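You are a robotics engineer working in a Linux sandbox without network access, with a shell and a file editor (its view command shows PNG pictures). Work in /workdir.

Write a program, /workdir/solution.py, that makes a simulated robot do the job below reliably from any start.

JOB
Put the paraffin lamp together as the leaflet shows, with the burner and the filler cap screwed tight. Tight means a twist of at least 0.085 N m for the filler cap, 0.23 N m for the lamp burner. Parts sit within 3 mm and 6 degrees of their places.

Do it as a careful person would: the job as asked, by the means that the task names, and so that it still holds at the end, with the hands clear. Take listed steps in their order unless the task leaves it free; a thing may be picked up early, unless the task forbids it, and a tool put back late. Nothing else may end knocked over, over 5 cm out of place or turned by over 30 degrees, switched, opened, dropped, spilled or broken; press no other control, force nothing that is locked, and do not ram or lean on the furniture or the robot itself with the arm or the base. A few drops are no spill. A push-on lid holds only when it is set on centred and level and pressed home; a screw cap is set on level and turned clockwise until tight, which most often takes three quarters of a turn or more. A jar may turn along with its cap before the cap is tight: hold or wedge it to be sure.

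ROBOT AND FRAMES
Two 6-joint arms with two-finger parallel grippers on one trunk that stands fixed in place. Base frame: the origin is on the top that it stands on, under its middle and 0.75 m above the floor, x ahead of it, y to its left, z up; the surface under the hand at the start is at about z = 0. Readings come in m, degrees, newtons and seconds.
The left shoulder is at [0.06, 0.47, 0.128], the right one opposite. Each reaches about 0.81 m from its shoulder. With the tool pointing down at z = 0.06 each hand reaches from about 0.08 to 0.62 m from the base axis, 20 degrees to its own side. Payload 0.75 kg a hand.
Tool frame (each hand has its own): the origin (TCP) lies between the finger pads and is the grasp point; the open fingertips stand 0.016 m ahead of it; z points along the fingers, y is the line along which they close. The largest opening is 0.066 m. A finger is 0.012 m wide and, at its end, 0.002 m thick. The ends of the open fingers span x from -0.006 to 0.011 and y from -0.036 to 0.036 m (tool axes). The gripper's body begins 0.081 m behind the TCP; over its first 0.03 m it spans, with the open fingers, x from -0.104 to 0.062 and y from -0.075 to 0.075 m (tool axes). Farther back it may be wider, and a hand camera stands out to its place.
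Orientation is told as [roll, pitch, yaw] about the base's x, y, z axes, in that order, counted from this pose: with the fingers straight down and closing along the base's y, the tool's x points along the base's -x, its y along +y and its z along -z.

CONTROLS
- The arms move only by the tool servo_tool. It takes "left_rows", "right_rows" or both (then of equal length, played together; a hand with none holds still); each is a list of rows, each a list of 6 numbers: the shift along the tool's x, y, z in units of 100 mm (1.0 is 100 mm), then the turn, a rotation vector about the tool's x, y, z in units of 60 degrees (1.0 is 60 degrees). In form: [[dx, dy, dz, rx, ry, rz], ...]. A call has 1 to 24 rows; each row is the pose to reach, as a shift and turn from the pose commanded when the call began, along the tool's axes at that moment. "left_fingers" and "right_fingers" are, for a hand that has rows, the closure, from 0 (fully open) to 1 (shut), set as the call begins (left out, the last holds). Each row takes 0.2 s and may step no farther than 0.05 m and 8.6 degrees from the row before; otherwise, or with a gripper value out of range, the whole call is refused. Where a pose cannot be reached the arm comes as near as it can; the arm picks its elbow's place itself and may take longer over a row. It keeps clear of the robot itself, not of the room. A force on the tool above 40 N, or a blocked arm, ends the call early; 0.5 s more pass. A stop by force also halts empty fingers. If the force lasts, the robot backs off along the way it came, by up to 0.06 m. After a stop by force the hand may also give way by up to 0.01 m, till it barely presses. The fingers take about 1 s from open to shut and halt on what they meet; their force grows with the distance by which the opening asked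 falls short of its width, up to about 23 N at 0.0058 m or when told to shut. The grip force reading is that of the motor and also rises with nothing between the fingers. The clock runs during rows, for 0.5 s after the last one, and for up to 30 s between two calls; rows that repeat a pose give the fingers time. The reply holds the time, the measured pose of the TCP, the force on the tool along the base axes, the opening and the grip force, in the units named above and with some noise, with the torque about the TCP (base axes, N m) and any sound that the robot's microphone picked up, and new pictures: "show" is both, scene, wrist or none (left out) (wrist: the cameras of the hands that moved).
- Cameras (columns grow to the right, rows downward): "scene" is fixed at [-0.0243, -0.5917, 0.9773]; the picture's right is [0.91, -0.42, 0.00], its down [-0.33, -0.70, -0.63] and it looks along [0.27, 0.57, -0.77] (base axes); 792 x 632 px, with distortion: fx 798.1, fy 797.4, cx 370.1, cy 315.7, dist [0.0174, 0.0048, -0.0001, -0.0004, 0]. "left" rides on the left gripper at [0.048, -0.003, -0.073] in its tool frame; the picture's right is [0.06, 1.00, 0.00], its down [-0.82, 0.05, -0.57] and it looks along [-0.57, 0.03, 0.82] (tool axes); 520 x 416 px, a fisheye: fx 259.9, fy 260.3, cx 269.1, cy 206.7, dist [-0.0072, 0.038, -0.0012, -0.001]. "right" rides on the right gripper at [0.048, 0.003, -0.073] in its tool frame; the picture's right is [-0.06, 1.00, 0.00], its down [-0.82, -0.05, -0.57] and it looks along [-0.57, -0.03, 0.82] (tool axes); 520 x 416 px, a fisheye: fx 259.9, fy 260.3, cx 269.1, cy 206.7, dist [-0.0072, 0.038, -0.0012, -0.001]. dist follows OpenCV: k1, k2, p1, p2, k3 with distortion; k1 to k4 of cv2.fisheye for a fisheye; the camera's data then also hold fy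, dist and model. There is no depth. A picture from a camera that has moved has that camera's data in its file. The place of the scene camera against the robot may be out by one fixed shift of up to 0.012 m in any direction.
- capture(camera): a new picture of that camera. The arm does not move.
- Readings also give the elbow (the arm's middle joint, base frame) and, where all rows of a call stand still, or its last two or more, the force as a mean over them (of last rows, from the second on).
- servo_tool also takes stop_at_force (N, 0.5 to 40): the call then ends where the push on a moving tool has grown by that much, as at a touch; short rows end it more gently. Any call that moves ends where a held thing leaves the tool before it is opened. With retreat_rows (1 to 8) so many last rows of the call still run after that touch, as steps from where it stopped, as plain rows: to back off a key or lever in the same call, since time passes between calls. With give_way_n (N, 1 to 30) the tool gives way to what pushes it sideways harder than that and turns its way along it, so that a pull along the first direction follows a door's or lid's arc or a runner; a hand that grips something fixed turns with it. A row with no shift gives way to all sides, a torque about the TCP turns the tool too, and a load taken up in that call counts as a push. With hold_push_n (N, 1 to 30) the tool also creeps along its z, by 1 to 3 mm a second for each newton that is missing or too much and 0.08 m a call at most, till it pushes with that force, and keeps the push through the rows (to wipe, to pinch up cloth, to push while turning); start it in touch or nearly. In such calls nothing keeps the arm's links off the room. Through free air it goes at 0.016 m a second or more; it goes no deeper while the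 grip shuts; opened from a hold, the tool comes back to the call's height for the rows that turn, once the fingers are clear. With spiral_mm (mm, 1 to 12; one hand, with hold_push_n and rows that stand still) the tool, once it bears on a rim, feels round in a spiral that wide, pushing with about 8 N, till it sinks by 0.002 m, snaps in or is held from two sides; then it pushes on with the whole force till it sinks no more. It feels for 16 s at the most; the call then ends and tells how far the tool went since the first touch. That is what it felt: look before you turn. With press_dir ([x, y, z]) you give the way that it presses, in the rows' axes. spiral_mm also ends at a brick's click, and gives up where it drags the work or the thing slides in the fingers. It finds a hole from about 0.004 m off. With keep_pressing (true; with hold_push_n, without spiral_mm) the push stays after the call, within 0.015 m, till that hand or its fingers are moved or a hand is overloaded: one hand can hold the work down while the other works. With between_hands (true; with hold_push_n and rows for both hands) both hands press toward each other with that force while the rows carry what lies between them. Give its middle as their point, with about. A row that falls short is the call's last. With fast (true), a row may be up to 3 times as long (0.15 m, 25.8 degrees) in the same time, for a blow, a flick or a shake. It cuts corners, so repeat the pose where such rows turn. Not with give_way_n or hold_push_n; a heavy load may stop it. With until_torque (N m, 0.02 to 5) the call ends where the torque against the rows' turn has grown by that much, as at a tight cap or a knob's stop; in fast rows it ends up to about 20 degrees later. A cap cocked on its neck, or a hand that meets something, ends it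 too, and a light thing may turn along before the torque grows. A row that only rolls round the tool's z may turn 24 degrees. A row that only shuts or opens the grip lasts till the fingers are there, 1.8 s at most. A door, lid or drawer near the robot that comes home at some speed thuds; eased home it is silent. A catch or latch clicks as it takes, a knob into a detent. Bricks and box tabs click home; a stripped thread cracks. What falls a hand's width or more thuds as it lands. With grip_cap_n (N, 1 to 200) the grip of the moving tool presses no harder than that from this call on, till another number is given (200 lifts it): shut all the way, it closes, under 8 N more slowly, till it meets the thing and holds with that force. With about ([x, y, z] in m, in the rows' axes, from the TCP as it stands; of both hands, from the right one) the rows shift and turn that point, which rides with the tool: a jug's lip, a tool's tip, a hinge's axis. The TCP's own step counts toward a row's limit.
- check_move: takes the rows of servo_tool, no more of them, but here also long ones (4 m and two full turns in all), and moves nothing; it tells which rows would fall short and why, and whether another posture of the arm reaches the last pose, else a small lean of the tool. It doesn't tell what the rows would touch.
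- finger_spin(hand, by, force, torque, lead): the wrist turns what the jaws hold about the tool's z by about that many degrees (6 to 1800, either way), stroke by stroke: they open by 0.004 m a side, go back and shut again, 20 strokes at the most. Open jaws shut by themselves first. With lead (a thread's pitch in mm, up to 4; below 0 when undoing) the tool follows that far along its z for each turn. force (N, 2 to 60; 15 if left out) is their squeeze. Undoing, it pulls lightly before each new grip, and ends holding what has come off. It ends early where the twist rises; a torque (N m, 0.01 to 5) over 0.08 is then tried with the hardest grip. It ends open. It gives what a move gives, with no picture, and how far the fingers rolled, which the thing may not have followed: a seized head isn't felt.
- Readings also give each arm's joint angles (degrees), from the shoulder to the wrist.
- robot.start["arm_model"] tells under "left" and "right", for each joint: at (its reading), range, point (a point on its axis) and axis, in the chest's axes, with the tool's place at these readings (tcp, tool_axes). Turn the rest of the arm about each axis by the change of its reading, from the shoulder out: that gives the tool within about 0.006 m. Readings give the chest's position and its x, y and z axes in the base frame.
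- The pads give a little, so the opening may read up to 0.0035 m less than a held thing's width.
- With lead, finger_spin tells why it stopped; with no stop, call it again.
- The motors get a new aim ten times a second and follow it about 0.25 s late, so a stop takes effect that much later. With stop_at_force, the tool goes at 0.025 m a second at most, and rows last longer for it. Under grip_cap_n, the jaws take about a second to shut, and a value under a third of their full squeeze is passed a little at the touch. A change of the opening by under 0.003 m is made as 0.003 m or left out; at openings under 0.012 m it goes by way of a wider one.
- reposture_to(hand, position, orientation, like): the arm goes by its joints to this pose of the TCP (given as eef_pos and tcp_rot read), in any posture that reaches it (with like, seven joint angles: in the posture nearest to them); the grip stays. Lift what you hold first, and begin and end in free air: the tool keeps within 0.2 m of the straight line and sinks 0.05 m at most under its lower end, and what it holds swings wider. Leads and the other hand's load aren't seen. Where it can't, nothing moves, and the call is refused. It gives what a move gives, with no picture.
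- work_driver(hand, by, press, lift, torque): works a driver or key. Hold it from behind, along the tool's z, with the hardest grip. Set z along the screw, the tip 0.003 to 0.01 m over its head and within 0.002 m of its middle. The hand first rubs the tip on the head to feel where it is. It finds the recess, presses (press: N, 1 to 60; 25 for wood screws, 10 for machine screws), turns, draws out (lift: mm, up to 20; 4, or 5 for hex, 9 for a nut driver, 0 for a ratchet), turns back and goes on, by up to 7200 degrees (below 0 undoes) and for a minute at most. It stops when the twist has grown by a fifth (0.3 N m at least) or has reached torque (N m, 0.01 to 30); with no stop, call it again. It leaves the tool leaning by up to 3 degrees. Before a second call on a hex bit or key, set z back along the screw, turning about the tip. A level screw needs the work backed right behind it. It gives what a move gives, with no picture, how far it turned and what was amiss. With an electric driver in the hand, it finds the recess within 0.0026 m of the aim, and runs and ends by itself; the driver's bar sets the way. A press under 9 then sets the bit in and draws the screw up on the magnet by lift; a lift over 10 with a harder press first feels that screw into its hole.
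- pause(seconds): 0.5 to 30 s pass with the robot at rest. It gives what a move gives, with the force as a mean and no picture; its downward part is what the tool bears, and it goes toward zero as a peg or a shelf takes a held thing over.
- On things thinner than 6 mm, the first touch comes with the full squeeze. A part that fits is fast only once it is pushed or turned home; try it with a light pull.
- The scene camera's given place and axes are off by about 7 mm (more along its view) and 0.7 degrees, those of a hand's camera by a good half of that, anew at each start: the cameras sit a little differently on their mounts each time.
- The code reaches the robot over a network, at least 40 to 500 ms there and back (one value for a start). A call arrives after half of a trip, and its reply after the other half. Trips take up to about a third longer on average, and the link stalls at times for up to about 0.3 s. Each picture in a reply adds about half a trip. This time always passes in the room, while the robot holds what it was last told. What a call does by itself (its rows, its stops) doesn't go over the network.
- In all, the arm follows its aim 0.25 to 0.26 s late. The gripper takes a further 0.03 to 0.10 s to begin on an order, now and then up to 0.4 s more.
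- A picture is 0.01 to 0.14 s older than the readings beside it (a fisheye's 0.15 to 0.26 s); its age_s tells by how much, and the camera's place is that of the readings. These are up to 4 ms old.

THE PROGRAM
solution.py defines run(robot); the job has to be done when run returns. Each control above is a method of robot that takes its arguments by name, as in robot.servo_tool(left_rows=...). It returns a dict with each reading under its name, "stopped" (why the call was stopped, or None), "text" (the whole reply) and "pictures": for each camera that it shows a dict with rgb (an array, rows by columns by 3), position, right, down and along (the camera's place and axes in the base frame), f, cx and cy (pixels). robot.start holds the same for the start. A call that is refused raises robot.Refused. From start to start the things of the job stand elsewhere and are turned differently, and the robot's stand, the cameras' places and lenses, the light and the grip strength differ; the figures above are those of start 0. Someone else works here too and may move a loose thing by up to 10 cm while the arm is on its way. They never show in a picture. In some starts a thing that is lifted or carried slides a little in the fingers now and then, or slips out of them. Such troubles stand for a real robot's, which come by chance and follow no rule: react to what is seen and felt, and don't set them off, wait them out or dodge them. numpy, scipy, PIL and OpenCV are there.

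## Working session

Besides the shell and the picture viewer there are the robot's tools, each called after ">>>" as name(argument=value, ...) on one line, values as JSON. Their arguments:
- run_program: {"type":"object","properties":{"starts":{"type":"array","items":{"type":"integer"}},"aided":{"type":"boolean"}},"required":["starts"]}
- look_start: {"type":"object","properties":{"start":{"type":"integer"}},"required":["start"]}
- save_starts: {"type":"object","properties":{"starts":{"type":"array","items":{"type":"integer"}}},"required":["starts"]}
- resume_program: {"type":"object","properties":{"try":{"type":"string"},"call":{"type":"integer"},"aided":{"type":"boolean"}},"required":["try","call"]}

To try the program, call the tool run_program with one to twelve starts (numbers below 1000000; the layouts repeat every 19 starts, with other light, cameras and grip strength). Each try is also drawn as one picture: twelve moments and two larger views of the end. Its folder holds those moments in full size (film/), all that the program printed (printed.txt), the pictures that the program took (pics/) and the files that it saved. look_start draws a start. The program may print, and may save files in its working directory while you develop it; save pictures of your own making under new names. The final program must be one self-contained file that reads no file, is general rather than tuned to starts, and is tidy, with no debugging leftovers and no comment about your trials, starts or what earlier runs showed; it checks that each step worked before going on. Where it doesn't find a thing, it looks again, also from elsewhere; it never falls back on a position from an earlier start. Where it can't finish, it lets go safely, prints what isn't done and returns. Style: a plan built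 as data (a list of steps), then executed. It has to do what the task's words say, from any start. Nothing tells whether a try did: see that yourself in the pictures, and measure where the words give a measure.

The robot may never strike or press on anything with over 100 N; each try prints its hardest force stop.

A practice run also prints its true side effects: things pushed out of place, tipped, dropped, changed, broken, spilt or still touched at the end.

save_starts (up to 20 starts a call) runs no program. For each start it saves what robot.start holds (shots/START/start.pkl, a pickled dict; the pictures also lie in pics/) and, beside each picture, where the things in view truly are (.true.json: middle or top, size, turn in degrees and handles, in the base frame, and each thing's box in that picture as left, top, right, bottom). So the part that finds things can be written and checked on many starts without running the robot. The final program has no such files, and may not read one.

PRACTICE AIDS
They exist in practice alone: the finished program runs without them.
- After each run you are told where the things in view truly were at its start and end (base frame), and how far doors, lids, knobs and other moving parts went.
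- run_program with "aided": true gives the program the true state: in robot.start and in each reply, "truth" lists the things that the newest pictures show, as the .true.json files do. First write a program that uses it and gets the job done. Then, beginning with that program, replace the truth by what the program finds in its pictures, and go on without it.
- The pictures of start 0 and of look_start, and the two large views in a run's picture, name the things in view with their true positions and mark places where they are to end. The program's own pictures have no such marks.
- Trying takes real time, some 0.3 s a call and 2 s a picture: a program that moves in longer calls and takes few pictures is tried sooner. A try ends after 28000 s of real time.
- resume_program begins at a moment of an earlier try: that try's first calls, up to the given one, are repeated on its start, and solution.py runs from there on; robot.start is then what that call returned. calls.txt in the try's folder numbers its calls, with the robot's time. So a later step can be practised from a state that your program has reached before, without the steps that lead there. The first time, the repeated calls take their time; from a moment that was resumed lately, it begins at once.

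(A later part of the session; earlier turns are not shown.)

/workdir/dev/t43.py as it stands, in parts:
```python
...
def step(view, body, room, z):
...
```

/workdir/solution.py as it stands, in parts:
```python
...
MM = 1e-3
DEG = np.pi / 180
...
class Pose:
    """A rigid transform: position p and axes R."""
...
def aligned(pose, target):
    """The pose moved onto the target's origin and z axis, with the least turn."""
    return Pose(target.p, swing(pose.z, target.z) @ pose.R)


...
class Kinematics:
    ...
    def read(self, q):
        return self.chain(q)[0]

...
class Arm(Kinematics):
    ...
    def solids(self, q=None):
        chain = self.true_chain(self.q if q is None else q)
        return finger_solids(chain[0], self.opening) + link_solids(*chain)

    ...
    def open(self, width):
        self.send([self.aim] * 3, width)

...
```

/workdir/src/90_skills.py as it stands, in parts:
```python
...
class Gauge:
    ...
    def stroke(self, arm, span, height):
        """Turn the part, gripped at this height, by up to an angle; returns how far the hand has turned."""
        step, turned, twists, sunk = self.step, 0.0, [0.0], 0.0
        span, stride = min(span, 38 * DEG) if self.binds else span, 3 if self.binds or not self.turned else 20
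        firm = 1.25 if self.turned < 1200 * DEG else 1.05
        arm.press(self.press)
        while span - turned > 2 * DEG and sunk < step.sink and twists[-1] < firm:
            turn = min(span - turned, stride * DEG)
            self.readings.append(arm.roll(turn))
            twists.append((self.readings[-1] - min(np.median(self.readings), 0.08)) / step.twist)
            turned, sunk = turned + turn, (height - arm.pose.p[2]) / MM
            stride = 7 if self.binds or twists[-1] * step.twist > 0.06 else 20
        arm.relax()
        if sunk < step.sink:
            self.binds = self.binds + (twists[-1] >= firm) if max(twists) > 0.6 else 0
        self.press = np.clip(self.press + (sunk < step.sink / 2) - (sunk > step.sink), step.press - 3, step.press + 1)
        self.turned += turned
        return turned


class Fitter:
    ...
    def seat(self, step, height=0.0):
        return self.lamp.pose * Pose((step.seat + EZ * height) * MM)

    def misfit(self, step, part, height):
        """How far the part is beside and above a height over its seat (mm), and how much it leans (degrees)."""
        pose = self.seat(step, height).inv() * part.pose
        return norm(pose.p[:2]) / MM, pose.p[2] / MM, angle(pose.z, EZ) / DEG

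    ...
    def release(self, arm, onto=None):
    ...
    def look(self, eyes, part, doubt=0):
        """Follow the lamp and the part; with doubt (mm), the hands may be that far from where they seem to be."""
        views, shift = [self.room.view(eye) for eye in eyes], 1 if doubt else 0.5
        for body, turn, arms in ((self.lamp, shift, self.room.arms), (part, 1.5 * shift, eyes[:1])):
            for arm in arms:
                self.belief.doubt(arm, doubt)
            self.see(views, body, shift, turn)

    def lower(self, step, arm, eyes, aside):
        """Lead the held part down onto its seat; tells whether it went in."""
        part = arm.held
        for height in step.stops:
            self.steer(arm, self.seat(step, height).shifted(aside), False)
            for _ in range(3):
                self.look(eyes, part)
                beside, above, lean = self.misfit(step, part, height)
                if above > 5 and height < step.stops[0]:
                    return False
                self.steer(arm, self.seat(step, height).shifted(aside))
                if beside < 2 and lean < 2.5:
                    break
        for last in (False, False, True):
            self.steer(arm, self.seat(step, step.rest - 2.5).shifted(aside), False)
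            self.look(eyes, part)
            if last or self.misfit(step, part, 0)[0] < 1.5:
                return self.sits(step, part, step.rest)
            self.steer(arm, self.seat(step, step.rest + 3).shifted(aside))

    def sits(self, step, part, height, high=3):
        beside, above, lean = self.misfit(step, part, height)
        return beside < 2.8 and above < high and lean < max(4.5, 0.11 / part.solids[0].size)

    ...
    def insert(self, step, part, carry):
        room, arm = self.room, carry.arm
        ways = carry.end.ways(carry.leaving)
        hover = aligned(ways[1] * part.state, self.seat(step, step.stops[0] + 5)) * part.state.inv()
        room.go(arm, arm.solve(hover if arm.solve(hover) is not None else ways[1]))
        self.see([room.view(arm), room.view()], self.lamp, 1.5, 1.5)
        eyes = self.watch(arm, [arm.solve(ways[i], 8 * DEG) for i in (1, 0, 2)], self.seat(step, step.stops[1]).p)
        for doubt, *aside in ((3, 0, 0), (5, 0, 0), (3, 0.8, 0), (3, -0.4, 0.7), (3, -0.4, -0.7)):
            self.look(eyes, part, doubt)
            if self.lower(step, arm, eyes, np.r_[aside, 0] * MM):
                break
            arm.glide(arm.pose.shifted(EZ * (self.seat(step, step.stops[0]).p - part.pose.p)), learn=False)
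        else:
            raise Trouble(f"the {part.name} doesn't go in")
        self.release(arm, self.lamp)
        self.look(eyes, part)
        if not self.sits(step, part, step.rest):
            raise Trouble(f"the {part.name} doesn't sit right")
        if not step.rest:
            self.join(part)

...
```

```bash
cd /workdir && cat src/70_room.py src/80_planner.py; cat dev/dbg.py
```

```text
# ---------------------------------------------------------------- keeping clear

@cache
def body_points():
    return np.vstack([solid.surface(16 * MM) for solid in PALM]), LINKS[0].surface(25 * MM)


def travel(a, b):
    """About how far the hand moves between two postures."""
    return np.abs(b - a) @ [0.45, 0.45, 0.4, 0.15, 0.2, 0.08]


class Space:
    """What one arm must keep clear of."""

    def __init__(self, arm, solids, clutter, floor=0.0):
        self.arm, self.solids, self.clutter, self.floor = arm, solids, clutter, floor
        self.middles = np.array([pose(solid.middle) for solid, pose in solids])
        self.reaches = np.square([solid.size + 45 * MM for solid, _ in solids])

    def clearance(self, q, opening, load=np.zeros((0, 3))):
        """The room left between the arm with its load (points on the tool) and the solids, and the clutter."""
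        chain, (palm, forearm), near = self.arm.true_chain(q), body_points(), np.vstack([fingers_at(opening), load])
        lower, upper = link_solids(*chain)[len(PALM):][:2]
        X = np.vstack([chain[0](near), chain[0](palm), lower[1](forearm)])
        spare = np.repeat([0, 8 * MM, 12 * MM], [len(near), len(palm), len(forearm)])
        close = np.square(X).sum(1) - 2 * self.middles @ X.T < (self.reaches - np.square(self.middles).sum(1))[:, None]
        room = min((X[:, 2] - spare).min() - self.floor, gaps(X[:-len(forearm):2], [upper]).min() - 8 * MM, 33 * MM)
        for (solid, pose), some in zip(self.solids, close):
            if some.any():
                room = min(room, (solid.distance(pose.local(X[some])) - spare[some]).min())
        low = X[X[:, 2] < 0.12]
        return np.array([room, self.clutter.distance(low).min() if self.clutter and len(low) else 1])

    def route(self, goal, opening, load):
        """Joint readings that lead to the goal with room to spare, from two trees that grow toward each other."""
        ends, random = np.array([self.arm.q, goal]), np.random.default_rng(0)
        tight = np.array([self.clearance(q, opening, load) for q in ends]) - 1.5 * MM
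        if tight[1, 0] < -1.5 * MM:
            raise Trouble(f"no room there for the {self.arm.side} arm")

        def advance(a, b):
            for q in np.linspace(a, b, int(travel(a, b) / 0.02) + 2)[1:]:
                need = np.minimum((tight + 0.08 * travel(ends, q)[:, None]).min(0), [25 * MM, 10 * MM])
                if np.any(self.clearance(q, opening, load) < need):
                    return a
                a = q
            return b

        def shortened(path):
            for _ in range(50 * (len(path) > 2)):
                i, j = np.sort(random.choice(len(path) - 1, 2, replace=False))
                a, b = (path[k] + random.choice([k > i, random.uniform()]) * (path[k + 1] - path[k]) for k in (i, j))
                if advance(a, b) is b:
                    path = [*path[:i + 1], a, b, *path[j + 1:]]
            return [b for a, b in pairwise(path) if travel(a, b) > 1e-6]

        if advance(ends[0], goal) is goal:
            return [goal]
        trees = [[end] for end in ends[:, None]]
        for count in range(2500):
            grown, other = trees[count % 2], trees[1 - count % 2]
            around = grown[random.integers(len(grown))][-1]
            aim = np.clip(random.normal(around, random.uniform(5, 45) * DEG), LOW, HIGH)
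            for tree in (grown, other):
                path = tree[travel(np.array([path[-1] for path in tree]), aim).argmin()]
                aim = advance(path[-1], aim)
                if travel(path[-1], aim) == 0:
                    break
                tree.append(np.vstack([path, aim]))
            if travel(grown[-1][-1], other[-1][-1]) == 0:
                return shortened([*trees[0][-1], *trees[1][-1][-2::-1]])
        raise Trouble(f"no free way for the {self.arm.side} arm")


# ---------------------------------------------------------------- the room

Station = namedtuple("Station", "place heading lean")
PARK = Station((0.26, 0.5, 0.31), 0, 0)
SURVEYS = [[PARK, Station((0.13, 0.21, 0.28), 0, -13), Station((0.3, 0.21, 0.29), 0, -4),
            Station((0.42, 0.2, 0.3), 0, 6)],
           [Station((0.33, 0.36, 0.3), -100, 5), Station((0.17, 0.12, 0.31), -35, 10),
            Station((0.4, 0.25, 0.3), -40, 15), Station((0.22, 0.2, 0.28), 70, 0)]]


class Room:
    """The robot, and what it believes about the things around it."""

    def __init__(self, robot):
        self.robot, self.belief, self.clutter = robot, Belief(), None
        self.arms = [Arm(robot, side, self.hear) for side in ("left", "right")]
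        self.scene = Body("camera", [], camera_pose(robot.start["pictures"]["scene"]))
        self.belief.reset(self.scene, spread(7, 0.7))
        for arm in self.arms:
            self.belief.reset(arm, np.diag(arm.SPREAD ** 2))
            self.belief.reset(arm.camera, spread([4, 3, 4.5], 0.35))
        self.board, self.leaflet, self.lamp = Body("board", BOARD), Part("leaflet", LEAFLET, (0,)), Part("font", FONT, (0,))
        self.holder = Body("holder", HOLDER, Pose(), self.board)
        self.parts = make_parts()
        self.fixtures = [(solid, Pose()) for solid in POST]
        self.fixtures += [(KEEP_OUT, Pose(arm.shoulder * [1, 1, 0])) for arm in self.arms]
        self.first_view = self.view(picture=robot.start["pictures"]["scene"])

    def hear(self, reply):
        for arm in self.arms:
            before = arm.q
            arm.take(reply)
            self.belief.fade(arm, np.exp(-norm(arm.q - before) / (60 * DEG)))

    def other(self, arm):
        return self.arms[arm is self.arms[0]]

    def things(self, *but):
        bodies = [self.board, self.holder, self.leaflet, self.lamp, *self.parts.values()] if self.board.state else []
        return [body for body in bodies if body.state and (body.parent or body).state is not None and body not in but]

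    def space(self, arm, but=(), beside=None):
        """What is in this arm's way, with the other arm in each of some postures (or as it stands)."""
        other = self.other(arm)
        solids = placed(self.things(arm.held, *but)) + self.fixtures
        for q in [other.q] if beside is None else beside:
            solids += other.solids(q)[:-2]
        return Space(arm, solids, self.clutter, 0.0 if self.clutter else 0.2)

    def go(self, arm, goal, width=None):
        """Move an arm to these joint readings, around whatever is in its way."""
        if goal is None:
            raise Trouble(f"out of the {arm.side} arm's reach")
        if np.abs(goal - arm.q).max() > 2 * DEG:
            load = arm.held.state(arm.held.points[::3]) if arm.held else np.zeros((0, 3))
            arm.follow(self.space(arm).route(goal, max(arm.opening, width or 0), load), width=width)
        elif width:
            arm.open(width)

    def visit(self, arm, station):
        axes = tool_axes(station.heading * arm.mirror[1] * DEG, station.lean * DEG)
        q = arm.solve(Pose(station.place * arm.mirror, axes))
        if q is not None and station is not PARK and self.space(arm).clearance(q, WIDEST)[0] < 20 * MM:
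            raise Trouble("no room to look from there")
        self.go(arm, q, None if arm.held or arm.opening > WIDEST - 3 * MM else WIDEST)

    def rise(self, arm):
        """Lift a hand that is down among the things, if there is room straight above."""
        if arm.pose.p[2] < 0.18:
            with suppress(Trouble):
                self.go(arm, arm.solve(arm.pose.shifted(EZ * (0.22 - arm.pose.p[2]))))

    def park(self):
        for arm in sorted(self.arms, key=lambda arm: -arm.pose.p[2]):
            self.visit(arm, PARK)

    def view(self, arm=None, picture=None):
        """A new picture from an arm's camera, or else the scene's."""
        name = arm.side if arm else "scene"
        view = View(picture or self.robot.capture(camera=name)["pictures"][name], arm.camera if arm else self.scene)
        if arm and arm.opening > WIDEST - 3 * MM and not self.clutter:
            self.belief.fit([view], arm.fingers(), least=0.55)
        solids = [(solid, Pose()) for solid in POST]
        for each in self.arms:
            solids += each.solids()[:len(FINGERS)] + each.solids()[len(FINGERS) + len(PALM) * (each is arm):]
        view.screen(solids)
        return view

    def fit(self, views, body, least=0.3):
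        return self.belief.fit(views, body, self.things(), least)

    def survey(self, stations):
        """Pictures from the scene camera and from both hands, each camera placed by the board's edges."""
        views = [self.view()]
        if not self.board.state:
            self.board.state = find_board(views + [self.first_view])
            self.belief.reset(self.board, spread([20, 20, 0.2], [0.02, 0.02, 2]))
            views.append(self.first_view)
        self.fit(views, self.board)
        for arm in self.arms:
            for station in stations:
                try:
                    self.visit(arm, station)
                except Trouble:
                    continue
                views.append(self.view(arm))
                self.fit(views[-1:], self.board)
                views[-1].freeze()
            self.visit(arm, PARK)
        for view in views:
            view.freeze()
            belief = Belief()
            belief.reset(view.camera, spread(3, 0.2))
            belief.fit([view], self.board, self.things())
        return views

    def locate(self):
        """Find the font, the leaflet and the parts, from further places if one is missing.

        A part that was left on the font counts as still there unless it shows elsewhere.
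        """
        self.park()
        views, parts = [], list(self.parts.values())
        seated = {part: part.state for part in parts if part.parent}
        for stations in SURVEYS:
            views += self.survey(stations)
            evidence = Evidence(views, self.board, [self.holder])
            evidence.assign([self.leaflet])
            evidence.assign([self.lamp])
            if self.lamp.state:
                evidence.assign(parts)
                if all(part.state for part in parts):
                    break
        self.clutter = evidence.clutter()
        if not self.lamp.state:
            raise Trouble("the font is not in sight")
        for part in parts:
            if part.state:
                part.reverse(views, self.things(part))
            if part.state and part.pose.p[2] > 0.11:
                part.state, part.parent = self.lamp.pose.inv() * part.pose, self.lamp
            elif not part.state and part in seated:
                part.state, part.parent = seated[part], self.lamp
        for body in self.things(self.board, self.holder, self.leaflet):
            self.belief.reset(body, resting(body, self.board, 3))

    def update(self, body):
        """Look for a body that may have been moved, from where the cameras are."""
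        views = [self.view(arm) for arm in (None, *self.arms)]
        sure, pose = Evidence(views, self.board, [self.holder]).find(body)
        if sure > Evidence.SURE and norm(pose.p - body.pose.p) > 8 * MM:
            body.state = pose

    def check(self, view):
        """Make sure that no thing has left the place where this picture should show it."""
        maps = tint_maps(view, self.board)
        for body in self.things(self.board, self.holder, self.leaflet) if maps else ():
            match = colours(view, maps, body, self.things())
            if not body.parent and len(match) > 15 and match.mean() < -0.6:
                trial, belief = body.at(body.pose), Belief()
                belief.reset(trial, resting(trial, self.board, 4))
                if (belief.fit([view], trial, self.things(body), 0) or 1) < 0.35:
                    raise Trouble(f"the {body.name} has moved")


# ---------------------------------------------------------------- choosing how to carry a part

Carry = namedtuple("Carry", "part arm grip taking leaving start end")
NO_WAY = np.inf, None
LOOK_BACK, LIFT = 90 * MM, 40 * MM


def strain(q):
    """How awkward a posture is; infinite beyond the joints' limits."""
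    room = np.minimum(q - LOW, HIGH - q)
    if room.min() < 0:
        return np.inf
    return np.square(np.maximum(1 - room / (15 * DEG), 0)).sum() + 0.15 * abs(q[3]) + 0.05 * abs(q[5])


def cheapest(options, refine):
    """The cheapest (cost, result) that `refine` makes of some options, each led by a bound on its cost."""
    best = NO_WAY
    for option in sorted(options, key=lambda option: option[0]):
        if option[0] >= best[0]:
            break
        best = min(best, refine(*option), key=lambda result: result[0])
    return best


class Site:
    """A pose at which a part is taken or left, after or before a straight lift."""

    def __init__(self, planner, pose, lift=LIFT):
        part, self.spaces, self.tried = planner.part, planner.spaces, planner.tried
        self.pose, self.lift = pose, lift
        self.spokes = [(solid, part.pose) for solid in part.solids if not isinstance(solid, Lathe)]
        self.turns = [Pose(R=rz(np.arctan2(pose.R[2, 1], pose.R[2, 0]) + turn * DEG)) for turn in range(0, 360, 15)]
        self.options, self.holds = cache(self.options), {}

    def ways(self, tool):
        return [tool, tool.shifted(EZ * self.lift), backed(tool, LOOK_BACK), backed(tool, 45 * MM), backed(tool, 15 * MM)]

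    def options(self, arm, grip):
        """The tool's poses with this grip that the arm seems to reach, each with a bound on its cost."""
        options = []
        for turn in self.turns:
            tool = self.pose * turn * grip.tool
            cost, worst = 0.5 * (angle(tool.z, -EZ) / (45 * DEG)) ** 2, 0
            cost += sum(norm(tool.p - old.p) < 20 * MM and np.abs(tool.R - old.R).max() < 0.4 for old in self.tried)
            for pose in self.ways(tool)[:3]:
                q = arm.solve_read(pose.shifted(-arm.state[6:9])) if tool.z[2] < 0.1 and worst < np.inf else None
                worst = np.inf if q is None else max(worst, strain(q - arm.state[:6]))
            if worst < np.inf:
                options.append((cost + worst, tool))
        return options

    def bound(self, arm, grip):
        options = [self.holds[arm, grip]] if (arm, grip) in self.holds else self.options(arm, grip)
        return min((cost for cost, _ in options), default=np.inf)

    def hold(self, arm, grip):
        """The cheapest of those poses that is clear of everything."""
        opening = grip.width + PLAY

        def refine(cost, tool):
            if gaps(tool(fingers_at(opening)), self.spokes).min() < 4 * MM:
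                return NO_WAY
            rooms = []
            for pose in self.ways(tool):
                q = arm.solve(pose)
                if q is None:
                    return NO_WAY
                rooms.append(self.spaces[arm].clearance(q, opening))
                if rooms[-1][0] < (4 if rooms[1:] else 2) * MM:
                    return NO_WAY
            room, clutter = np.min(rooms[1:], 0)
            cramped = max(1 - rooms[0][0] / (7 * MM), 0) + max(1 - room / (14 * MM), 0)
            return cost + 2 * cramped + 60 * max(5 * MM - clutter, 0), tool

        if (arm, grip) not in self.holds:
            self.holds[arm, grip] = cheapest(self.options(arm, grip), refine)
        return self.holds[arm, grip]


class Planner:
    """Finds the hand and the grip that bring a part to its seat, if need be by way of rests on the table.

    It prefers other poses of the tool than those already tried.
    """

    DETOUR = 2.5

    def __init__(self, room, part, tried=()):
        self.room, self.part, self.tried = room, part, tried
        self.spaces = {arm: room.space(arm, but=[part], beside=[]) for arm in room.arms}
        self.carry = cache(self.carry)

    def carry(self, start, end):
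        def refine(_, arm, grip):
            cost, taking = start.hold(arm, grip)
            more, leaving = end.hold(arm, grip) if taking else NO_WAY
            return cost + more + grip.cost, Carry(self.part, arm, grip, taking, leaving, start, end)

        options = [(start.bound(arm, grip), arm, grip) for arm, grip in product(self.room.arms, self.part.grips)]
        return cheapest([(cost + end.bound(arm, grip) + grip.cost, arm, grip)
                         for cost, arm, grip in options if cost < np.inf], refine)

    def spots(self, radius):
        """Roomy places on level ground, well apart from each other."""
        room, X = self.room, grid((0.12, -0.3, 0.03), 0.02, (20, 36, 1)).reshape(-1, 3)
        solids = placed(room.things(room.board, self.part)) + room.fixtures
        free = np.min([gaps(X + EZ * up, solids) for up in (0, 0.05)] + [room.clutter.distance(X)], 0) - radius
        inside = np.min(np.array([0.15, 0.37]) - np.abs(room.board.pose.local(X)[:, :2]), 1)
        merit = np.where((np.abs(inside) > radius + 10 * MM) & (free > 15 * MM),
                         np.minimum(free, 0.06) - 0.1 * norm(X[:, :2] - [0.28, 0.05]), -1)
        spots = []
        while merit.max() > -1 and len(spots) < 6:
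            spots.append(X[merit.argmax()])
            merit[norm(X - spots[-1]) < 0.11] = -1
        return spots

    def rests(self, tilts):
        part, sites = self.part, []
        for tilt in tilts:
            spots = self.spots(norm(((part.points - part.middle) @ ry(tilt * DEG).T)[:, :2]).max())
            turns = [rz(heading * DEG) @ ry(tilt * DEG) for heading in range(0, 360, 45 if tilt % 180 else 360)]
            sites += [Site(self, set_down(part, R, spot, self.room.board)) for spot in spots for R in turns]
        return sites

    def toward(self, start, seat):
        """The cost of the best way to the seat, and its first carry."""
        best, upright = self.carry(start, seat), self.rests([0])
        lying = self.rests([tilt for tilt in self.part.tilts if tilt % 180][:1])
        for detours in ([(rest,) for rest in upright], [(rest,) for rest in lying], product(lying, upright)):
            for rests in detours:
                cost = self.DETOUR * sum(2 - rest.pose.z[2] for rest in rests)
                if best[0] < cost + 2.5:
                    break
                for a, b in pairwise([start, *rests, seat]):
                    cost += self.carry(a, b)[0] if cost < best[0] else np.inf
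                if cost < best[0]:
                    best = cost, self.carry(start, rests[0])[1]
        return best

    def aside(self):
        """The cost of the best carry to a roomy place, upright or as the part lies, and that carry."""
        start, lies = Site(self, self.part.pose), angle(self.part.pose.z, EZ) / DEG
        sites = self.rests({0, min(self.part.tilts, key=lambda tilt: abs(tilt - lies))})
        options = [(1 - site.pose.z[2], site) for site in sites if norm(site.pose.p - start.pose.p) > 0.07]
        return cheapest(options, lambda cost, site: (cost + self.carry(start, site)[0], self.carry(start, site)[1]))

    def rest_for(self, arm, grip, origin):
        """The carry that leaves a part that is already held: upright, where it was taken, or lying."""
        def refine(cost, site):
            more, leaving = site.hold(arm, grip)
            return cost + more, Carry(self.part, arm, grip, None, leaving, None, site)

        options = [(2 - 2 * site.pose.z[2], site) for site in self.rests(self.part.tilts)]
        cost, carry = cheapest(options + [(1, Site(self, origin))], refine)
        if cost == np.inf:
            raise Trouble(f"no place to leave the {self.part.name}")
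        return carry


def vantage(room, arm, worker, postures, target):
    """Joint readings from which an arm sees the target from the side while the worker takes these postures."""
    space, mount = room.space(arm, beside=postures), arm.camera.state
    blinds = [pair for q in postures[:2] for pair in worker.solids(q)]
    across = unit((target - (worker.tool(postures[1]) * worker.camera.state).p) * [1, 1, 0])
    probes = target + 15 * MM * np.vstack([np.eye(3), -np.eye(3)])

    def refine(cost, tool):
        q, eye = arm.solve(tool), tool(mount.p)
        if q is None or np.any(space.clearance(q, WIDEST) < [22 * MM, 10 * MM]):
            return NO_WAY
        rays = unit(probes - eye)
        hidden = [solid.hit(pose.local(eye), rays @ pose.R) < norm(probes - eye) for solid, pose in blinds]
        return cost + 3 * np.any(hidden, 0).mean(), q

    options = []
    for heading, lean, distance in product(np.arange(0, 360, 12) * DEG, (12, 27, 42), (0.2, 0.23, 0.27, 0.32)):
        R = tool_axes(heading, lean * DEG)
        tool = Pose(target - R @ (mount.p + mount.z * distance), R)
        q = arm.solve_read(tool)
        if q is not None:
            cost = strain(q) / 2 + travel(arm.q, q) / 4 + 12 * distance - lean / 60
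            options.append((cost + 1.5 * (rz(heading)[:, 0] @ across) ** 2, tool))
    return cheapest(options, refine)[1]


# ================================================================ DEBUG (not part of the final program)
import time, pickle, os, resource
np.set_printoptions(precision=1, suppress=True, linewidth=200)
DBG = dict(n=0, t0=time.time(), truth={}, room=None, calls=0, tag='')
TRUE = {'font': 'lamp font', 'filler cap': 'filler cap', 'wick': 'round wick', 'burner': 'lamp burner', 'flame spreader': 'flame spreader', 'shade ring': 'shade ring', 'chimney': 'lamp chimney', 'shade': 'opal lamp shade', 'board': 'lamp board', 'leaflet': 'paraffin lamp leaflet'}
def say(*a): print('[%d c%d %.0fs]' % (time.time() - DBG['t0'], DBG['calls'], DBG['room'].arms[0].reply['clock'] if DBG['room'] else 0), *a, flush=True)
def _draw(im, uv, col):
    for a in uv:
        if np.isfinite(a).all() and abs(a).max() < 3000: cv2.circle(im, (int(((a[0] + .5) * 1.5 - .5) * 16), int(((a[1] + .5) * 1.5 - .5) * 16)), 9, col, -1, cv2.LINE_AA, 4)
def _over(v, bodies, others):
    im = cv2.resize(np.uint8(255 * (np.clip(v.rgb[..., ::-1] - 12, 0, 255) / 255) ** .75), None, fx=1.5, fy=1.5, interpolation=cv2.INTER_CUBIC)
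    for b in bodies:
        o = Outline(v, b, others, 3)
        if len(o.X):
            o.locate(Belief()); e, w = o.nearest(1.); _draw(im, o.uv[w > .3], (0, 255, 0)); _draw(im, o.uv[w <= .3], (0, 0, 255))
    return im[::-1, ::-1].copy() if v.fisheye else cv2.resize(im, (780, 624))
def _save(views, bodies, tag):
    os.makedirs('ov', exist_ok=True); DBG['n'] += 1
    cv2.imwrite('ov/%03d_%s.jpg' % (DBG['n'], tag.replace(' ', '_')), np.hstack([_over(v, bodies, DBG['room'].things()) for v in views]))
    return DBG['n']
def _terr(b):
    t, r = DBG['truth'].get(TRUE.get(b.name)), DBG['room']
    if not t or not b.state or 'lamp board' not in DBG['truth']: return ''
    c = b.pose(b.middle if b.name != 'font' else [0, 0, .0825])
    return 'terr %s tilt %.0f/%s' % ((c - t['centre'] - (r.board.pose.p - DBG['truth']['lamp board']['centre']) * [1, 1, 0]) * 1e3, angle(b.pose.z, EZ) / DEG, '%s yaw %s' % (t.get('tilt'), t.get('yaw', t.get('turn'))))
def _wrap(cls, name, after=None, before=None):
    f = getattr(cls, name)
    def g(self, *a, **k):
        if before: before(self, *a, **k)
        r = f(self, *a, **k)
        if after: after(self, r, *a, **k)
        return r
    setattr(cls, name, g)
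class _Spy:
    """Logs all replies; with REPLAY=(folder, n) the first n replies come from that log."""
    def __init__(s, r):
        s._r = r; s.start = r.start; s.Refused = r.Refused; s.old = []
        if REPLAY:
            with open(REPLAY[0] + '/replies.pkl', 'rb') as f:
                s.start = pickle.load(f)
                try:
                    while len(s.old) < REPLAY[1]: s.old.append(f.tell()); pickle.load(f)
                except EOFError: pass
            s.f = open(REPLAY[0] + '/replies.pkl', 'rb')
        s.log = open('replies.pkl', 'wb'); pickle.dump(s.start, s.log)
        DBG['truth'].update({t['name']: t for t in s.start.get('truth') or []})
    def __getattr__(s, n):
        def f(**k):
            if DBG['calls'] < len(s.old):
                s.f.seek(s.old[DBG['calls']]); n0, k0, r = pickle.load(s.f)
                if n0 != n or k0.keys() != k.keys(): say('DIVERGED', n0, n); raise SystemExit
            else:
                try: r = getattr(s._r, n)(**k)
                except s.Refused as e: r = str(e)
            DBG['calls'] += 1; pickle.dump((n, k, r), s.log); s.log.flush()
            if isinstance(r, str): raise s.Refused(r)
            DBG['truth'].update({t['name']: t for t in r.get('truth') or []})
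            if r.get('stopped'): say('STOPPED', n, r['stopped'])
            x = [l for l in r['text'].split('\n') if l and not l.startswith(('left_', 'right_', 'chest', 'clock', 'stopped', 'stops so far')) and 'joints allow' not in l and n != 'capture']
            if x: say('TEXT', n, x)
            return r
        return f
REPLAY = None
Fitter.PATIENCE = 3
_wrap(Room, '__init__', lambda s, r, *a: DBG.update(room=s))
def _fit(s, r, views, body, least=.3):
    DBG['sup'] = r
    if body.name == 'board': DBG.setdefault('bs', []).append(-1 if r is None else r)
_wrap(Room, 'fit', _fit)
def _located(s, r):
    say('LOCATED board', s.board.pose.p * 1e3, np.array(DBG.pop('bs', [])) * 10, 'mem', resource.getrusage(0).ru_maxrss // 1000)
    for b in [s.leaflet, s.lamp, *s.parts.values()]: print('    ', b.name, b.state and b.pose(b.middle) * 1e3, _terr(b))
_wrap(Room, 'locate', _located)
def _assigned(s, r, wanted):
    if len(wanted) > 1 or wanted and wanted[0].name not in ('leaflet', 'font'):
        V = list(s.tints); os.makedirs('ov', exist_ok=True); DBG['n'] += 1
        P = [cv2.resize(_over(v, s.known + [s.board], s.known), (520, 416)) for v in V]; P += [0 * P[0]] * (-len(P) % 4)
        cv2.imwrite('ov/%03d_survey.jpg' % DBG['n'], np.vstack([np.hstack(P[i:i + 4]) for i in range(0, len(P), 4)]))
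_wrap(Evidence, 'assign', _assigned)
_see = Fitter.see
def see(s, views, body, shift, turn):
    p = body.pose
    try: _see(s, views, body, shift, turn)
    finally:
        n = _save(views, [b for b in {body, s.lamp} if b.state], body.name) if body is not s.lamp or (DBG['sup'] or 0) < .3 else 0
        d = p.to(body.pose)
        say('  see', body.name, '#%d' % n, 'sup %.2f' % (DBG['sup'] or -1), 'moved', d[:3] * 1e3, '%.1f' % (angle(p.z, body.pose.z) / DEG), _terr(body))
Fitter.see = see
_wrap(Fitter, 'misfit', lambda s, r, st, p, h: say('  misfit at', h, np.array(r), s.seat(st, h).local(p.pose.p)[:2] * 1e3))
def _chosen(s, r, step, part):
    c = r[0]; say('CARRY', c.part.name, c.arm.side, 'grip z %.0f beta %.0f' % (c.grip.tool(PADS)[2] * 1e3, np.arctan2(c.grip.tool.z[0], -c.grip.tool.z[2]) / DEG), 'cost %.1f+%.1f' % (c.start.hold(c.arm, c.grip)[0], c.end.hold(c.arm, c.grip)[0]), 'to seat' if r[1] else 'to rest %s %s' % (c.end.pose.p * 1e3, c.end.pose.z), 'q', c.arm.solve(c.taking) / DEG, c.arm.solve(c.leaving) / DEG)
_wrap(Fitter, 'choose', _chosen, lambda s, a, b: say('plan', b.name))
_wrap(Arm, 'relax', lambda s, r: DBG.get('tw') and say('  TW', *DBG.pop('tw')))
_wrap(Arm, 'shut', lambda s, r, f: say('  shut', s.side, s.opening * 1e3, s.reply[s.side + '_gripper_force']))
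_wrap(Arm, 'settle', lambda s, r, g, *a: say('  settled', s.pose.to(g)[:3] * 1e3, '%.1f' % (norm(s.pose.to(g)[3:]) / DEG)))
_wrap(Arm, 'roll', lambda s, r, t: t > 0 and DBG.setdefault('tw', []).append('%.0f:%.2f:%.1f' % (t / DEG, r, (s.pose.p[2] - DBG['z0']) * 1e3)))
_wrap(Arm, 'press', None, lambda s, f: (DBG.update(z0=s.pose.p[2]), say('  press', f)))
_wrap(Space, 'route', lambda s, r, *a: len(r) > 1 and say('  route', s.arm.side, len(r)))
_wrap(Fitter, 'watch', lambda s, r, a, p, t: say('WATCH', r[1] and ((r[1].camera.pose.p - t) * 1e3, r[1].q / DEG), 'own', (a.camera.pose.p - t) * 1e3))
_wrap(Fitter, 'stroke', lambda s, r, *a: say('STROKE', r[0].side, 5 * len(r[1]) - 5))
_wrap(Fitter, 'join', lambda s, r, p: say('JOINED', p.name, *[(t['centre'], t['tilt'], t['yaw']) for t in (DBG['truth'].get(TRUE[p.name]), DBG['truth'].get('lamp font')) if t]))
_wrap(Cap, 'reverse', lambda s, r, *a: r and say('REVERSED', _terr(s)))
_wrap(Fitter, 'let_go', None, lambda s, st: say('LET GO'))
_run = run
def run(robot):
    import sys
    out = sys.stdout; sys.stdout = open('log.txt', 'w')
    try: _run(_Spy(robot))
    finally:
        sys.stdout.flush(); sys.stdout = out
        print(''.join(l[:150] for l in open('log.txt') if not l.startswith(('[', ' '))))
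    say('END mem', resource.getrusage(0).ru_maxrss // 1000, 'cpu %.0f' % time.process_time())
```

```bash
cd /workdir && cat dev/lg.sh; ls runs | tail -20; grep -n "shade ring" runs/034_start36/log.txt | head -3; awk '/plan shade ring/{f=1} f{print; n++} n>75{exit}' runs/034_start36/log.txt | cut -c1-170
```

```text
#!/bin/sh
# dev/lg.sh RUN from-regex n
grep -v "settled\|see font\|stops so far" /workdir/runs/$1/log.txt | sed 's/terr//; s/filler cap/cap/; s/flame //; s/^\[[0-9]* /[/; s/  */ /g; s/\[ /[/g; s/array//g' | grep -m1 -A$3 "$2" | cut -c1-${4:-150}
030_start11
030_start14
030_start15
030_start9
031_start12
031_start17
031_start18
031_start9
032_start12
032_start15
032_start17
032_start8
033_start11
033_start13
033_start23
033_start26
034_start21
034_start23
034_start36
034_start42
10:     shade ring [ 478.8 -165.7   21.8] terr [ 0.8 -0.9 -1.2] tilt 17/17 yaw -120.0
193:     shade ring [ 479.1 -166.5   22.6] terr [ 0.7 -1.1 -0.4] tilt 17/17 yaw -120.0
343:[794 c648 1278s] plan shade ring
[794 c648 1278s] plan shade ring
[795 c648 1278s] CARRY shade ring right grip z 14 beta 23 cost 0.1+0.2 to seat q [40.8 37.6 69.9  4.  63.2 30.5] [ 71.   30.8  57.2  10.2  68.4 -17.5]
[799 c652 1290s]   see shade ring #82 sup 0.62 moved [ 0.6 -0.6 -0.3] 0.9 terr [ 1.1 -0.6 -0.6] tilt 16/17 yaw -120.0
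[801 c654 1294s]   see shade ring #83 sup 0.60 moved [ 0.1 -0.1  0.1] 0.0 terr [ 1.2 -0.7 -0.4] tilt 16/17 yaw -120.0
[802 c656 1298s]   settled [-0.8 -0.  -0.3] 0.3
[803 c657 1300s]   shut right 8.5 30.6
[805 c659 1302s]   see shade ring #84 sup 0.58 moved [-2.5 -1.  -0.1] 0.5 terr [ 1.5 -0.7  0.7] tilt 16/17 yaw -123.0
[806 c659 1302s]   route right 4
[812 c663 1310s]   see font #0 sup 0.58 moved [-0.2  0.1 -0.2] 0.1 terr [ 0.2  1.4 -0.2] tilt 0/0 yaw -91.0
[813 c663 1310s]   route left 2
[821 c666 1325s] WATCH (array([-183.7,  190.3,   60.3]), array([ 88.9, -40.4, 136.2, -31. ,  52.7,  50.6])) own [-66.6 -71.5 115.3]
[822 c668 1325s]   see font #0 sup 0.57 moved [-0.  -0.1 -0. ] 0.0 terr [ 0.1  1.3 -0.2] tilt 0/0 yaw -91.0
[823 c668 1325s]   see shade ring #85 sup 0.56 moved [ 1.3 -2.5 -1.1] 1.4 terr [ 2.  -0.7  1.4] tilt 1/1 yaw -47.0
[826 c671 1328s]   see font #0 sup 0.59 moved [-0.1 -0.3  0. ] 0.0 terr [ 0.1  0.9 -0.2] tilt 0/0 yaw -91.0
[826 c671 1328s]   see shade ring #86 sup 0.55 moved [-0.  -0.2 -0.1] 0.2 terr [0.2 0.9 1.1] tilt 0/0 yaw -47.0
[826 c671 1328s]   misfit at 54 [ 2.7 -1.4  0.2] [-2.6 -1. ]
[830 c675 1334s]   settled [-0.3  0.2  0.9] 0.3
[831 c677 1334s]   see font #0 sup 0.56 moved [0.2 0.  0.1] 0.0 terr [ 0.4  0.9 -0.1] tilt 0/0 yaw -91.0
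[831 c677 1334s]   see shade ring #87 sup 0.52 moved [-0.1 -0.2  0.1] 0.2 terr [0.6 0.  0.9] tilt 0/0 yaw -47.0
[831 c677 1334s]   misfit at 54 [ 0.3 -0.6  0. ] [0.2 0.2]
[834 c682 1340s]   settled [-0.5  0.3 -0.6] 0.2
[838 c685 1343s]   see font #0 sup 0.57 moved [0.  0.1 0. ] 0.0 terr [ 0.3  1.1 -0.1] tilt 0/0 yaw -91.0
[838 c685 1343s]   see shade ring #88 sup 0.55 moved [ 0.2  0.6 -0.7] 0.4 terr [0.8 1.1 0.5] tilt 1/0 yaw -47.0
[838 c685 1343s]   misfit at 20 [ 0.6 -0.   0.6] [ 0.3 -0.5]
[843 c692 1352s]   settled [-0.3 -0.4 -0.5] 0.3
[846 c695 1355s]   see font #0 sup 0.55 moved [ 0.2 -0.1 -0. ] 0.0 terr [ 0.6  0.9 -0.2] tilt 0/0 yaw -91.0
[846 c695 1355s]   see shade ring #89 sup 0.56 moved [-0.   0.  -0.4] 0.3 terr [0.8 1.1 1.1] tilt 1/0 yaw -47.0
[846 c695 1355s]   misfit at 9 [0.4 1.6 0.3] [0.2 0.3]
[847 c696 1356s]   settled [ 0.   0.2 -0.1] 0.2
[850 c699 1358s]   see font #0 sup 0.53 moved [-0.3  0.  -0.1] 0.1 terr [ 0.4  1.  -0.3] tilt 0/0 yaw -91.0
[850 c699 1358s]   see shade ring #90 sup 0.52 moved [ 1.3 -1.2  6.5] 5.2 terr [0.4 1.  0.7] tilt 5/5 yaw -48.0
[850 c699 1358s]   misfit at 0 [0.6 3.3 5.2] [-0.5  0.3]
[850 c699 1358s]   misfit at 0 [0.6 3.3 5.2] [-0.5  0.3]
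[855 c702 1364s]   see font #0 sup 0.55 moved [-0.  0.  0.] 0.0 terr [ 0.4  1.  -0.3] tilt 0/0 yaw -91.0
[855 c702 1364s]   see shade ring #91 sup 0.54 moved [-4.3  4.2  0.8] 10.6 terr [-1.2  3.3 13.5] tilt 6/6 yaw -46.0
[862 c706 1375s]   see font #0 sup 0.43 moved [-0.  0.  0.] 0.0 terr [ 0.3  1.  -0.3] tilt 0/0 yaw -91.0
[862 c706 1375s]   see shade ring #92 sup 0.46 moved [-0.3 -0.4  0.5] 0.3 terr [ 0.6  2.1 11.1] tilt 1/0 yaw -46.0
[862 c706 1375s]   misfit at 54 [ 2.6 -1.3  0.5] [2.1 1.4]
[866 c712 1383s]   settled [-0.  -0.4  0.2] 0.1
[867 c714 1383s]   see font #0 sup 0.44 moved [0.2 0.3 0. ] 0.0 terr [ 0.5  1.3 -0.3] tilt 0/0 yaw -91.0
[868 c714 1383s]   see shade ring #93 sup 0.46 moved [ 0.  -0.2  0.1] 0.2 terr [ 0.1  1.5 10.2] tilt 0/0 yaw -46.0
[868 c714 1383s]   misfit at 54 [ 0.5 -0.3  0.1] [ 0.4 -0.3]
[872 c722 1391s]   settled [-0.5  0.   3.1] 0.5
[876 c725 1394s]   see font #0 sup 0.41 moved [ 0.5  0.2 -0.1] 0.1 terr [ 0.9  1.6 -0.3] tilt 0/0 yaw -91.0
[876 c725 1394s]   see shade ring #94 sup 0.40 moved [ 0.4 -0.3 -0.2] 1.0 terr [0.7 1.7 7.9] tilt 1/1 yaw -47.0
[876 c725 1394s]   misfit at 20 [0.6 2.6 0.8] [ 0.6 -0.1]
[881 c733 1403s]   settled [ 0.2 -0.3  0.7] 0.2
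[884 c736 1405s]   see font #0 sup 0.37 moved [-0.3  0.3 -0.1] 0.0 terr [ 0.7  1.9 -0.4] tilt 0/0 yaw -91.0
[885 c736 1405s]   see shade ring #95 sup 0.45 moved [-0.1  0.   0.5] 0.6 terr [-0.3  1.   8.4] tilt 1/2 yaw -47.0
[885 c736 1405s]   misfit at 9 [0.7 4.1 0.8] [-0.7 -0.1]
[886 c737 1407s]   settled [-0.1 -0.5 -0.6] 0.4
[889 c740 1409s]   see font #0 sup 0.34 moved [ 0.1  0.  -0.1] 0.0 terr [ 1.   2.  -0.5] tilt 0/0 yaw -91.0
[889 c740 1409s]   see shade ring #96 sup 0.22 moved [0. 0. 0.] 0.0 terr [ 0.4  1.7 -3.6] tilt 1/8 yaw -49.0
shade ring: the shade ring isn't where it should be
[889 c740 1409s] LET GO
[906 c748 1426s]   route right 7
[913 c752 1438s]   see shade ring #97 sup 0.42 moved [ -8.2   3.4 -14.8] 17.4 terr [ 3.   0.4 -3.4] tilt 25/25 yaw -82.0
[922 c758 1454s]   settled [-0.2  0.5 -0.2] 0.3
[922 c759 1454s]   see shade ring #98 sup 0.61 moved [-5.8  1.1 -5.1] 6.3 terr [ 1.2  0.1 -1.1] tilt 6/6 yaw -80.0
[931 c766 1470s]   see shade ring #99 sup 0.61 moved [-1.6  1.3 -2.7] 0.3 terr [ 0.8  0.  -0.4] tilt 0/0 yaw -81.0
[972 c790 1542s] LOCATED board [316.5  92.5   0.2] [8.8 9.5 9.5 8.9 8.9 9.5 8.5 9.6 8.6 8.5 9.3 9.2 8.4 7.4 8.6 9.2 9.3 9.3 9.6 7.3 9.1 8.8 9.5] mem 632
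     leaflet [604.  394.9 132.9] terr [-1.4  4.4 -0.1] tilt 1/0 yaw -83.0
     font [284.6  93.2 103.1] terr [ 0.1 -0.4  0.2] tilt 0/0 yaw -91.0
     shade ring [ 380.1 -119.9   26.3] terr [ 0.6 -0.4  0.3] tilt 0/0 yaw -81.0
     chimney [239.9 259.9  79.7] terr [-0.5  0.4  0.7] tilt 0/0 yaw 72.0
     shade [376.6 362.9  52.5] terr [0.1 1.4 0.5] tilt 0/0 yaw -90.0
[975 c791 1542s] plan shade ring
[975 c791 1542s] CARRY shade ring right grip z 14 beta 23 cost 0.2+0.2 to seat q [ 57.3  19.7 103.7  -8.8  33.7  29.3] [ 65.4  30.1  58.2  20.8  76.1 -51.5]
[980 c794 1560s]   see shade ring #101 sup 0.61 moved [ 0.1  0.2 -0.7] 0.4 terr [ 0.7 -0.1 -0.4] tilt 0/0 yaw -81.0
[982 c796 1566s]   see shade ring #102 sup 0.58 moved [ 0.3 -0.1 -0.5] 0.2 terr [ 1.  -0.3 -0.9] tilt 0/0 yaw -81.0
[983 c798 1569s]   settled [ 0.3 -0.7  0.3] 0.2
[984 c799 1572s]   shut right 7.1000000000000005 31.5
[986 c801 1575s]   see shade ring #103 sup 0.57 moved [-2.3 -2.2  1.6] 0.7 terr [1.5 0.4 0.3] tilt 1/1 yaw -84.0
[986 c801 1575s]   route right 4
[992 c805 1584s]   see font #0 sup 0.60 moved [-0.1  2.  -0.1] 0.6 terr [-0.1  1.   0.1] tilt 0/0 yaw -91.0
[998 c808 1597s] WATCH (array([175.6,  86.9,  44.2]), array([  31.1,   35.2,   52.7,   38.5,  111.5, -118.1])) own [-21.7 -93.2 116.3]
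```

```bash
cd /workdir && cp solution.py old/sol_034.py && cat dev/ed.py && python3 - <<'E'
import re
p='src/90_skills.py'; s=open(p).read()
def sub(a,b):
    global s
    assert s.count(a)==1,(s.count(a),a)
    s=s.replace(a,b)
sub("""        span, stride = min(span, 38 * DEG) if self.binds else span, 3 if self.binds or not self.turned else 20
""","""        span, stride = (min(span, 40 * DEG), 5) if self.binds else (span, 20 if self.turned else 3)
""")
sub("""            if last or self.misfit(step, part, 0)[0] < 1.5:
                return self.sits(step, part, step.rest)
""","""            beside, above, lean = self.misfit(step, part, step.rest)
            if last or beside < 1.5 or max(above, lean) > 3:
                return self.sits(step, part, step.rest, 3 if step.rest else 5)
""")
sub("""lean < max(4.5, 0.11 / part.solids[0].size)""","""lean < max(1.5 * high, 0.11 / part.solids[0].size)""")
sub("""        self.release(arm, self.lamp)
        self.look(eyes, part)
""","""        self.release(arm, self.lamp)
        part.state = aligned(part.state, Pose(np.r_[part.state.p[:2], (step.seat[2] + step.rest) * MM]))
        self.look(eyes, part)
""")
open(p,'w').write(s)
E
awk 'length>120{print FILENAME": "FNR": "length}' src/*.py; cat dev/tight.py | head -40
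```

```text
def sub(f,a,b,c=1):
    s=open(f).read(); assert s.count(a)>=1,(f,a); open(f,'w').write(s.replace(a,b,c))
def between(f,a,b,new):
    s=open(f).read(); i=s.index(a); j=s.index(b,i) if b else len(s); open(f,'w').write(s[:i]+new+s[j:])
src/37_part_shapes.py: 9: 121
src/37_part_shapes.py: 20: 121
src/45_belief.py: 95: 121
src/50_find.py: 61: 122
src/50_find.py: 159: 122
src/70_room.py: 99: 124
src/80_planner.py: 39: 122
src/90_skills.py: 82: 122
"""python3 dev/tight.py RUN..: per screw step: strokes, true turn, last readings, final height"""
import sys, re, glob
for d in [x for a in sys.argv[1:] for x in sorted(glob.glob('runs/' + a + '*'))]:
    out, T, Y, h = [], [], [], None
    for l in open(d + '/log.txt'):
        if 'STROKE' in l: T, Y = [], []
        m = re.search(r'see (filler|burner).*yaw (\S+)', l)
        if m: Y.append(float(m.group(2)))
        m = re.search(r'misfit at 0 \[\s*(\S+)\s+(\S+)', l)
        if m: h = m.group(2)
        if ' TW ' in l: T.append([x.split(':') for x in l.split('TW')[1].split()])
        if 'JOINED filler' in l or 'JOINED burner' in l:
            turn = sum((a - b + 20) % 360 - 20 for a, b in zip(Y, Y[1:]))
            out.append('n%d true%.0f h%s end %s max%.2f' % (len(T), turn, h, '/'.join('%d' % round(100 * float(s[-1][1])) for s in T[-4:]), max(float(x[1]) for s in T for x in s)))
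    print(d[5:], *out, sep=' | ')
```

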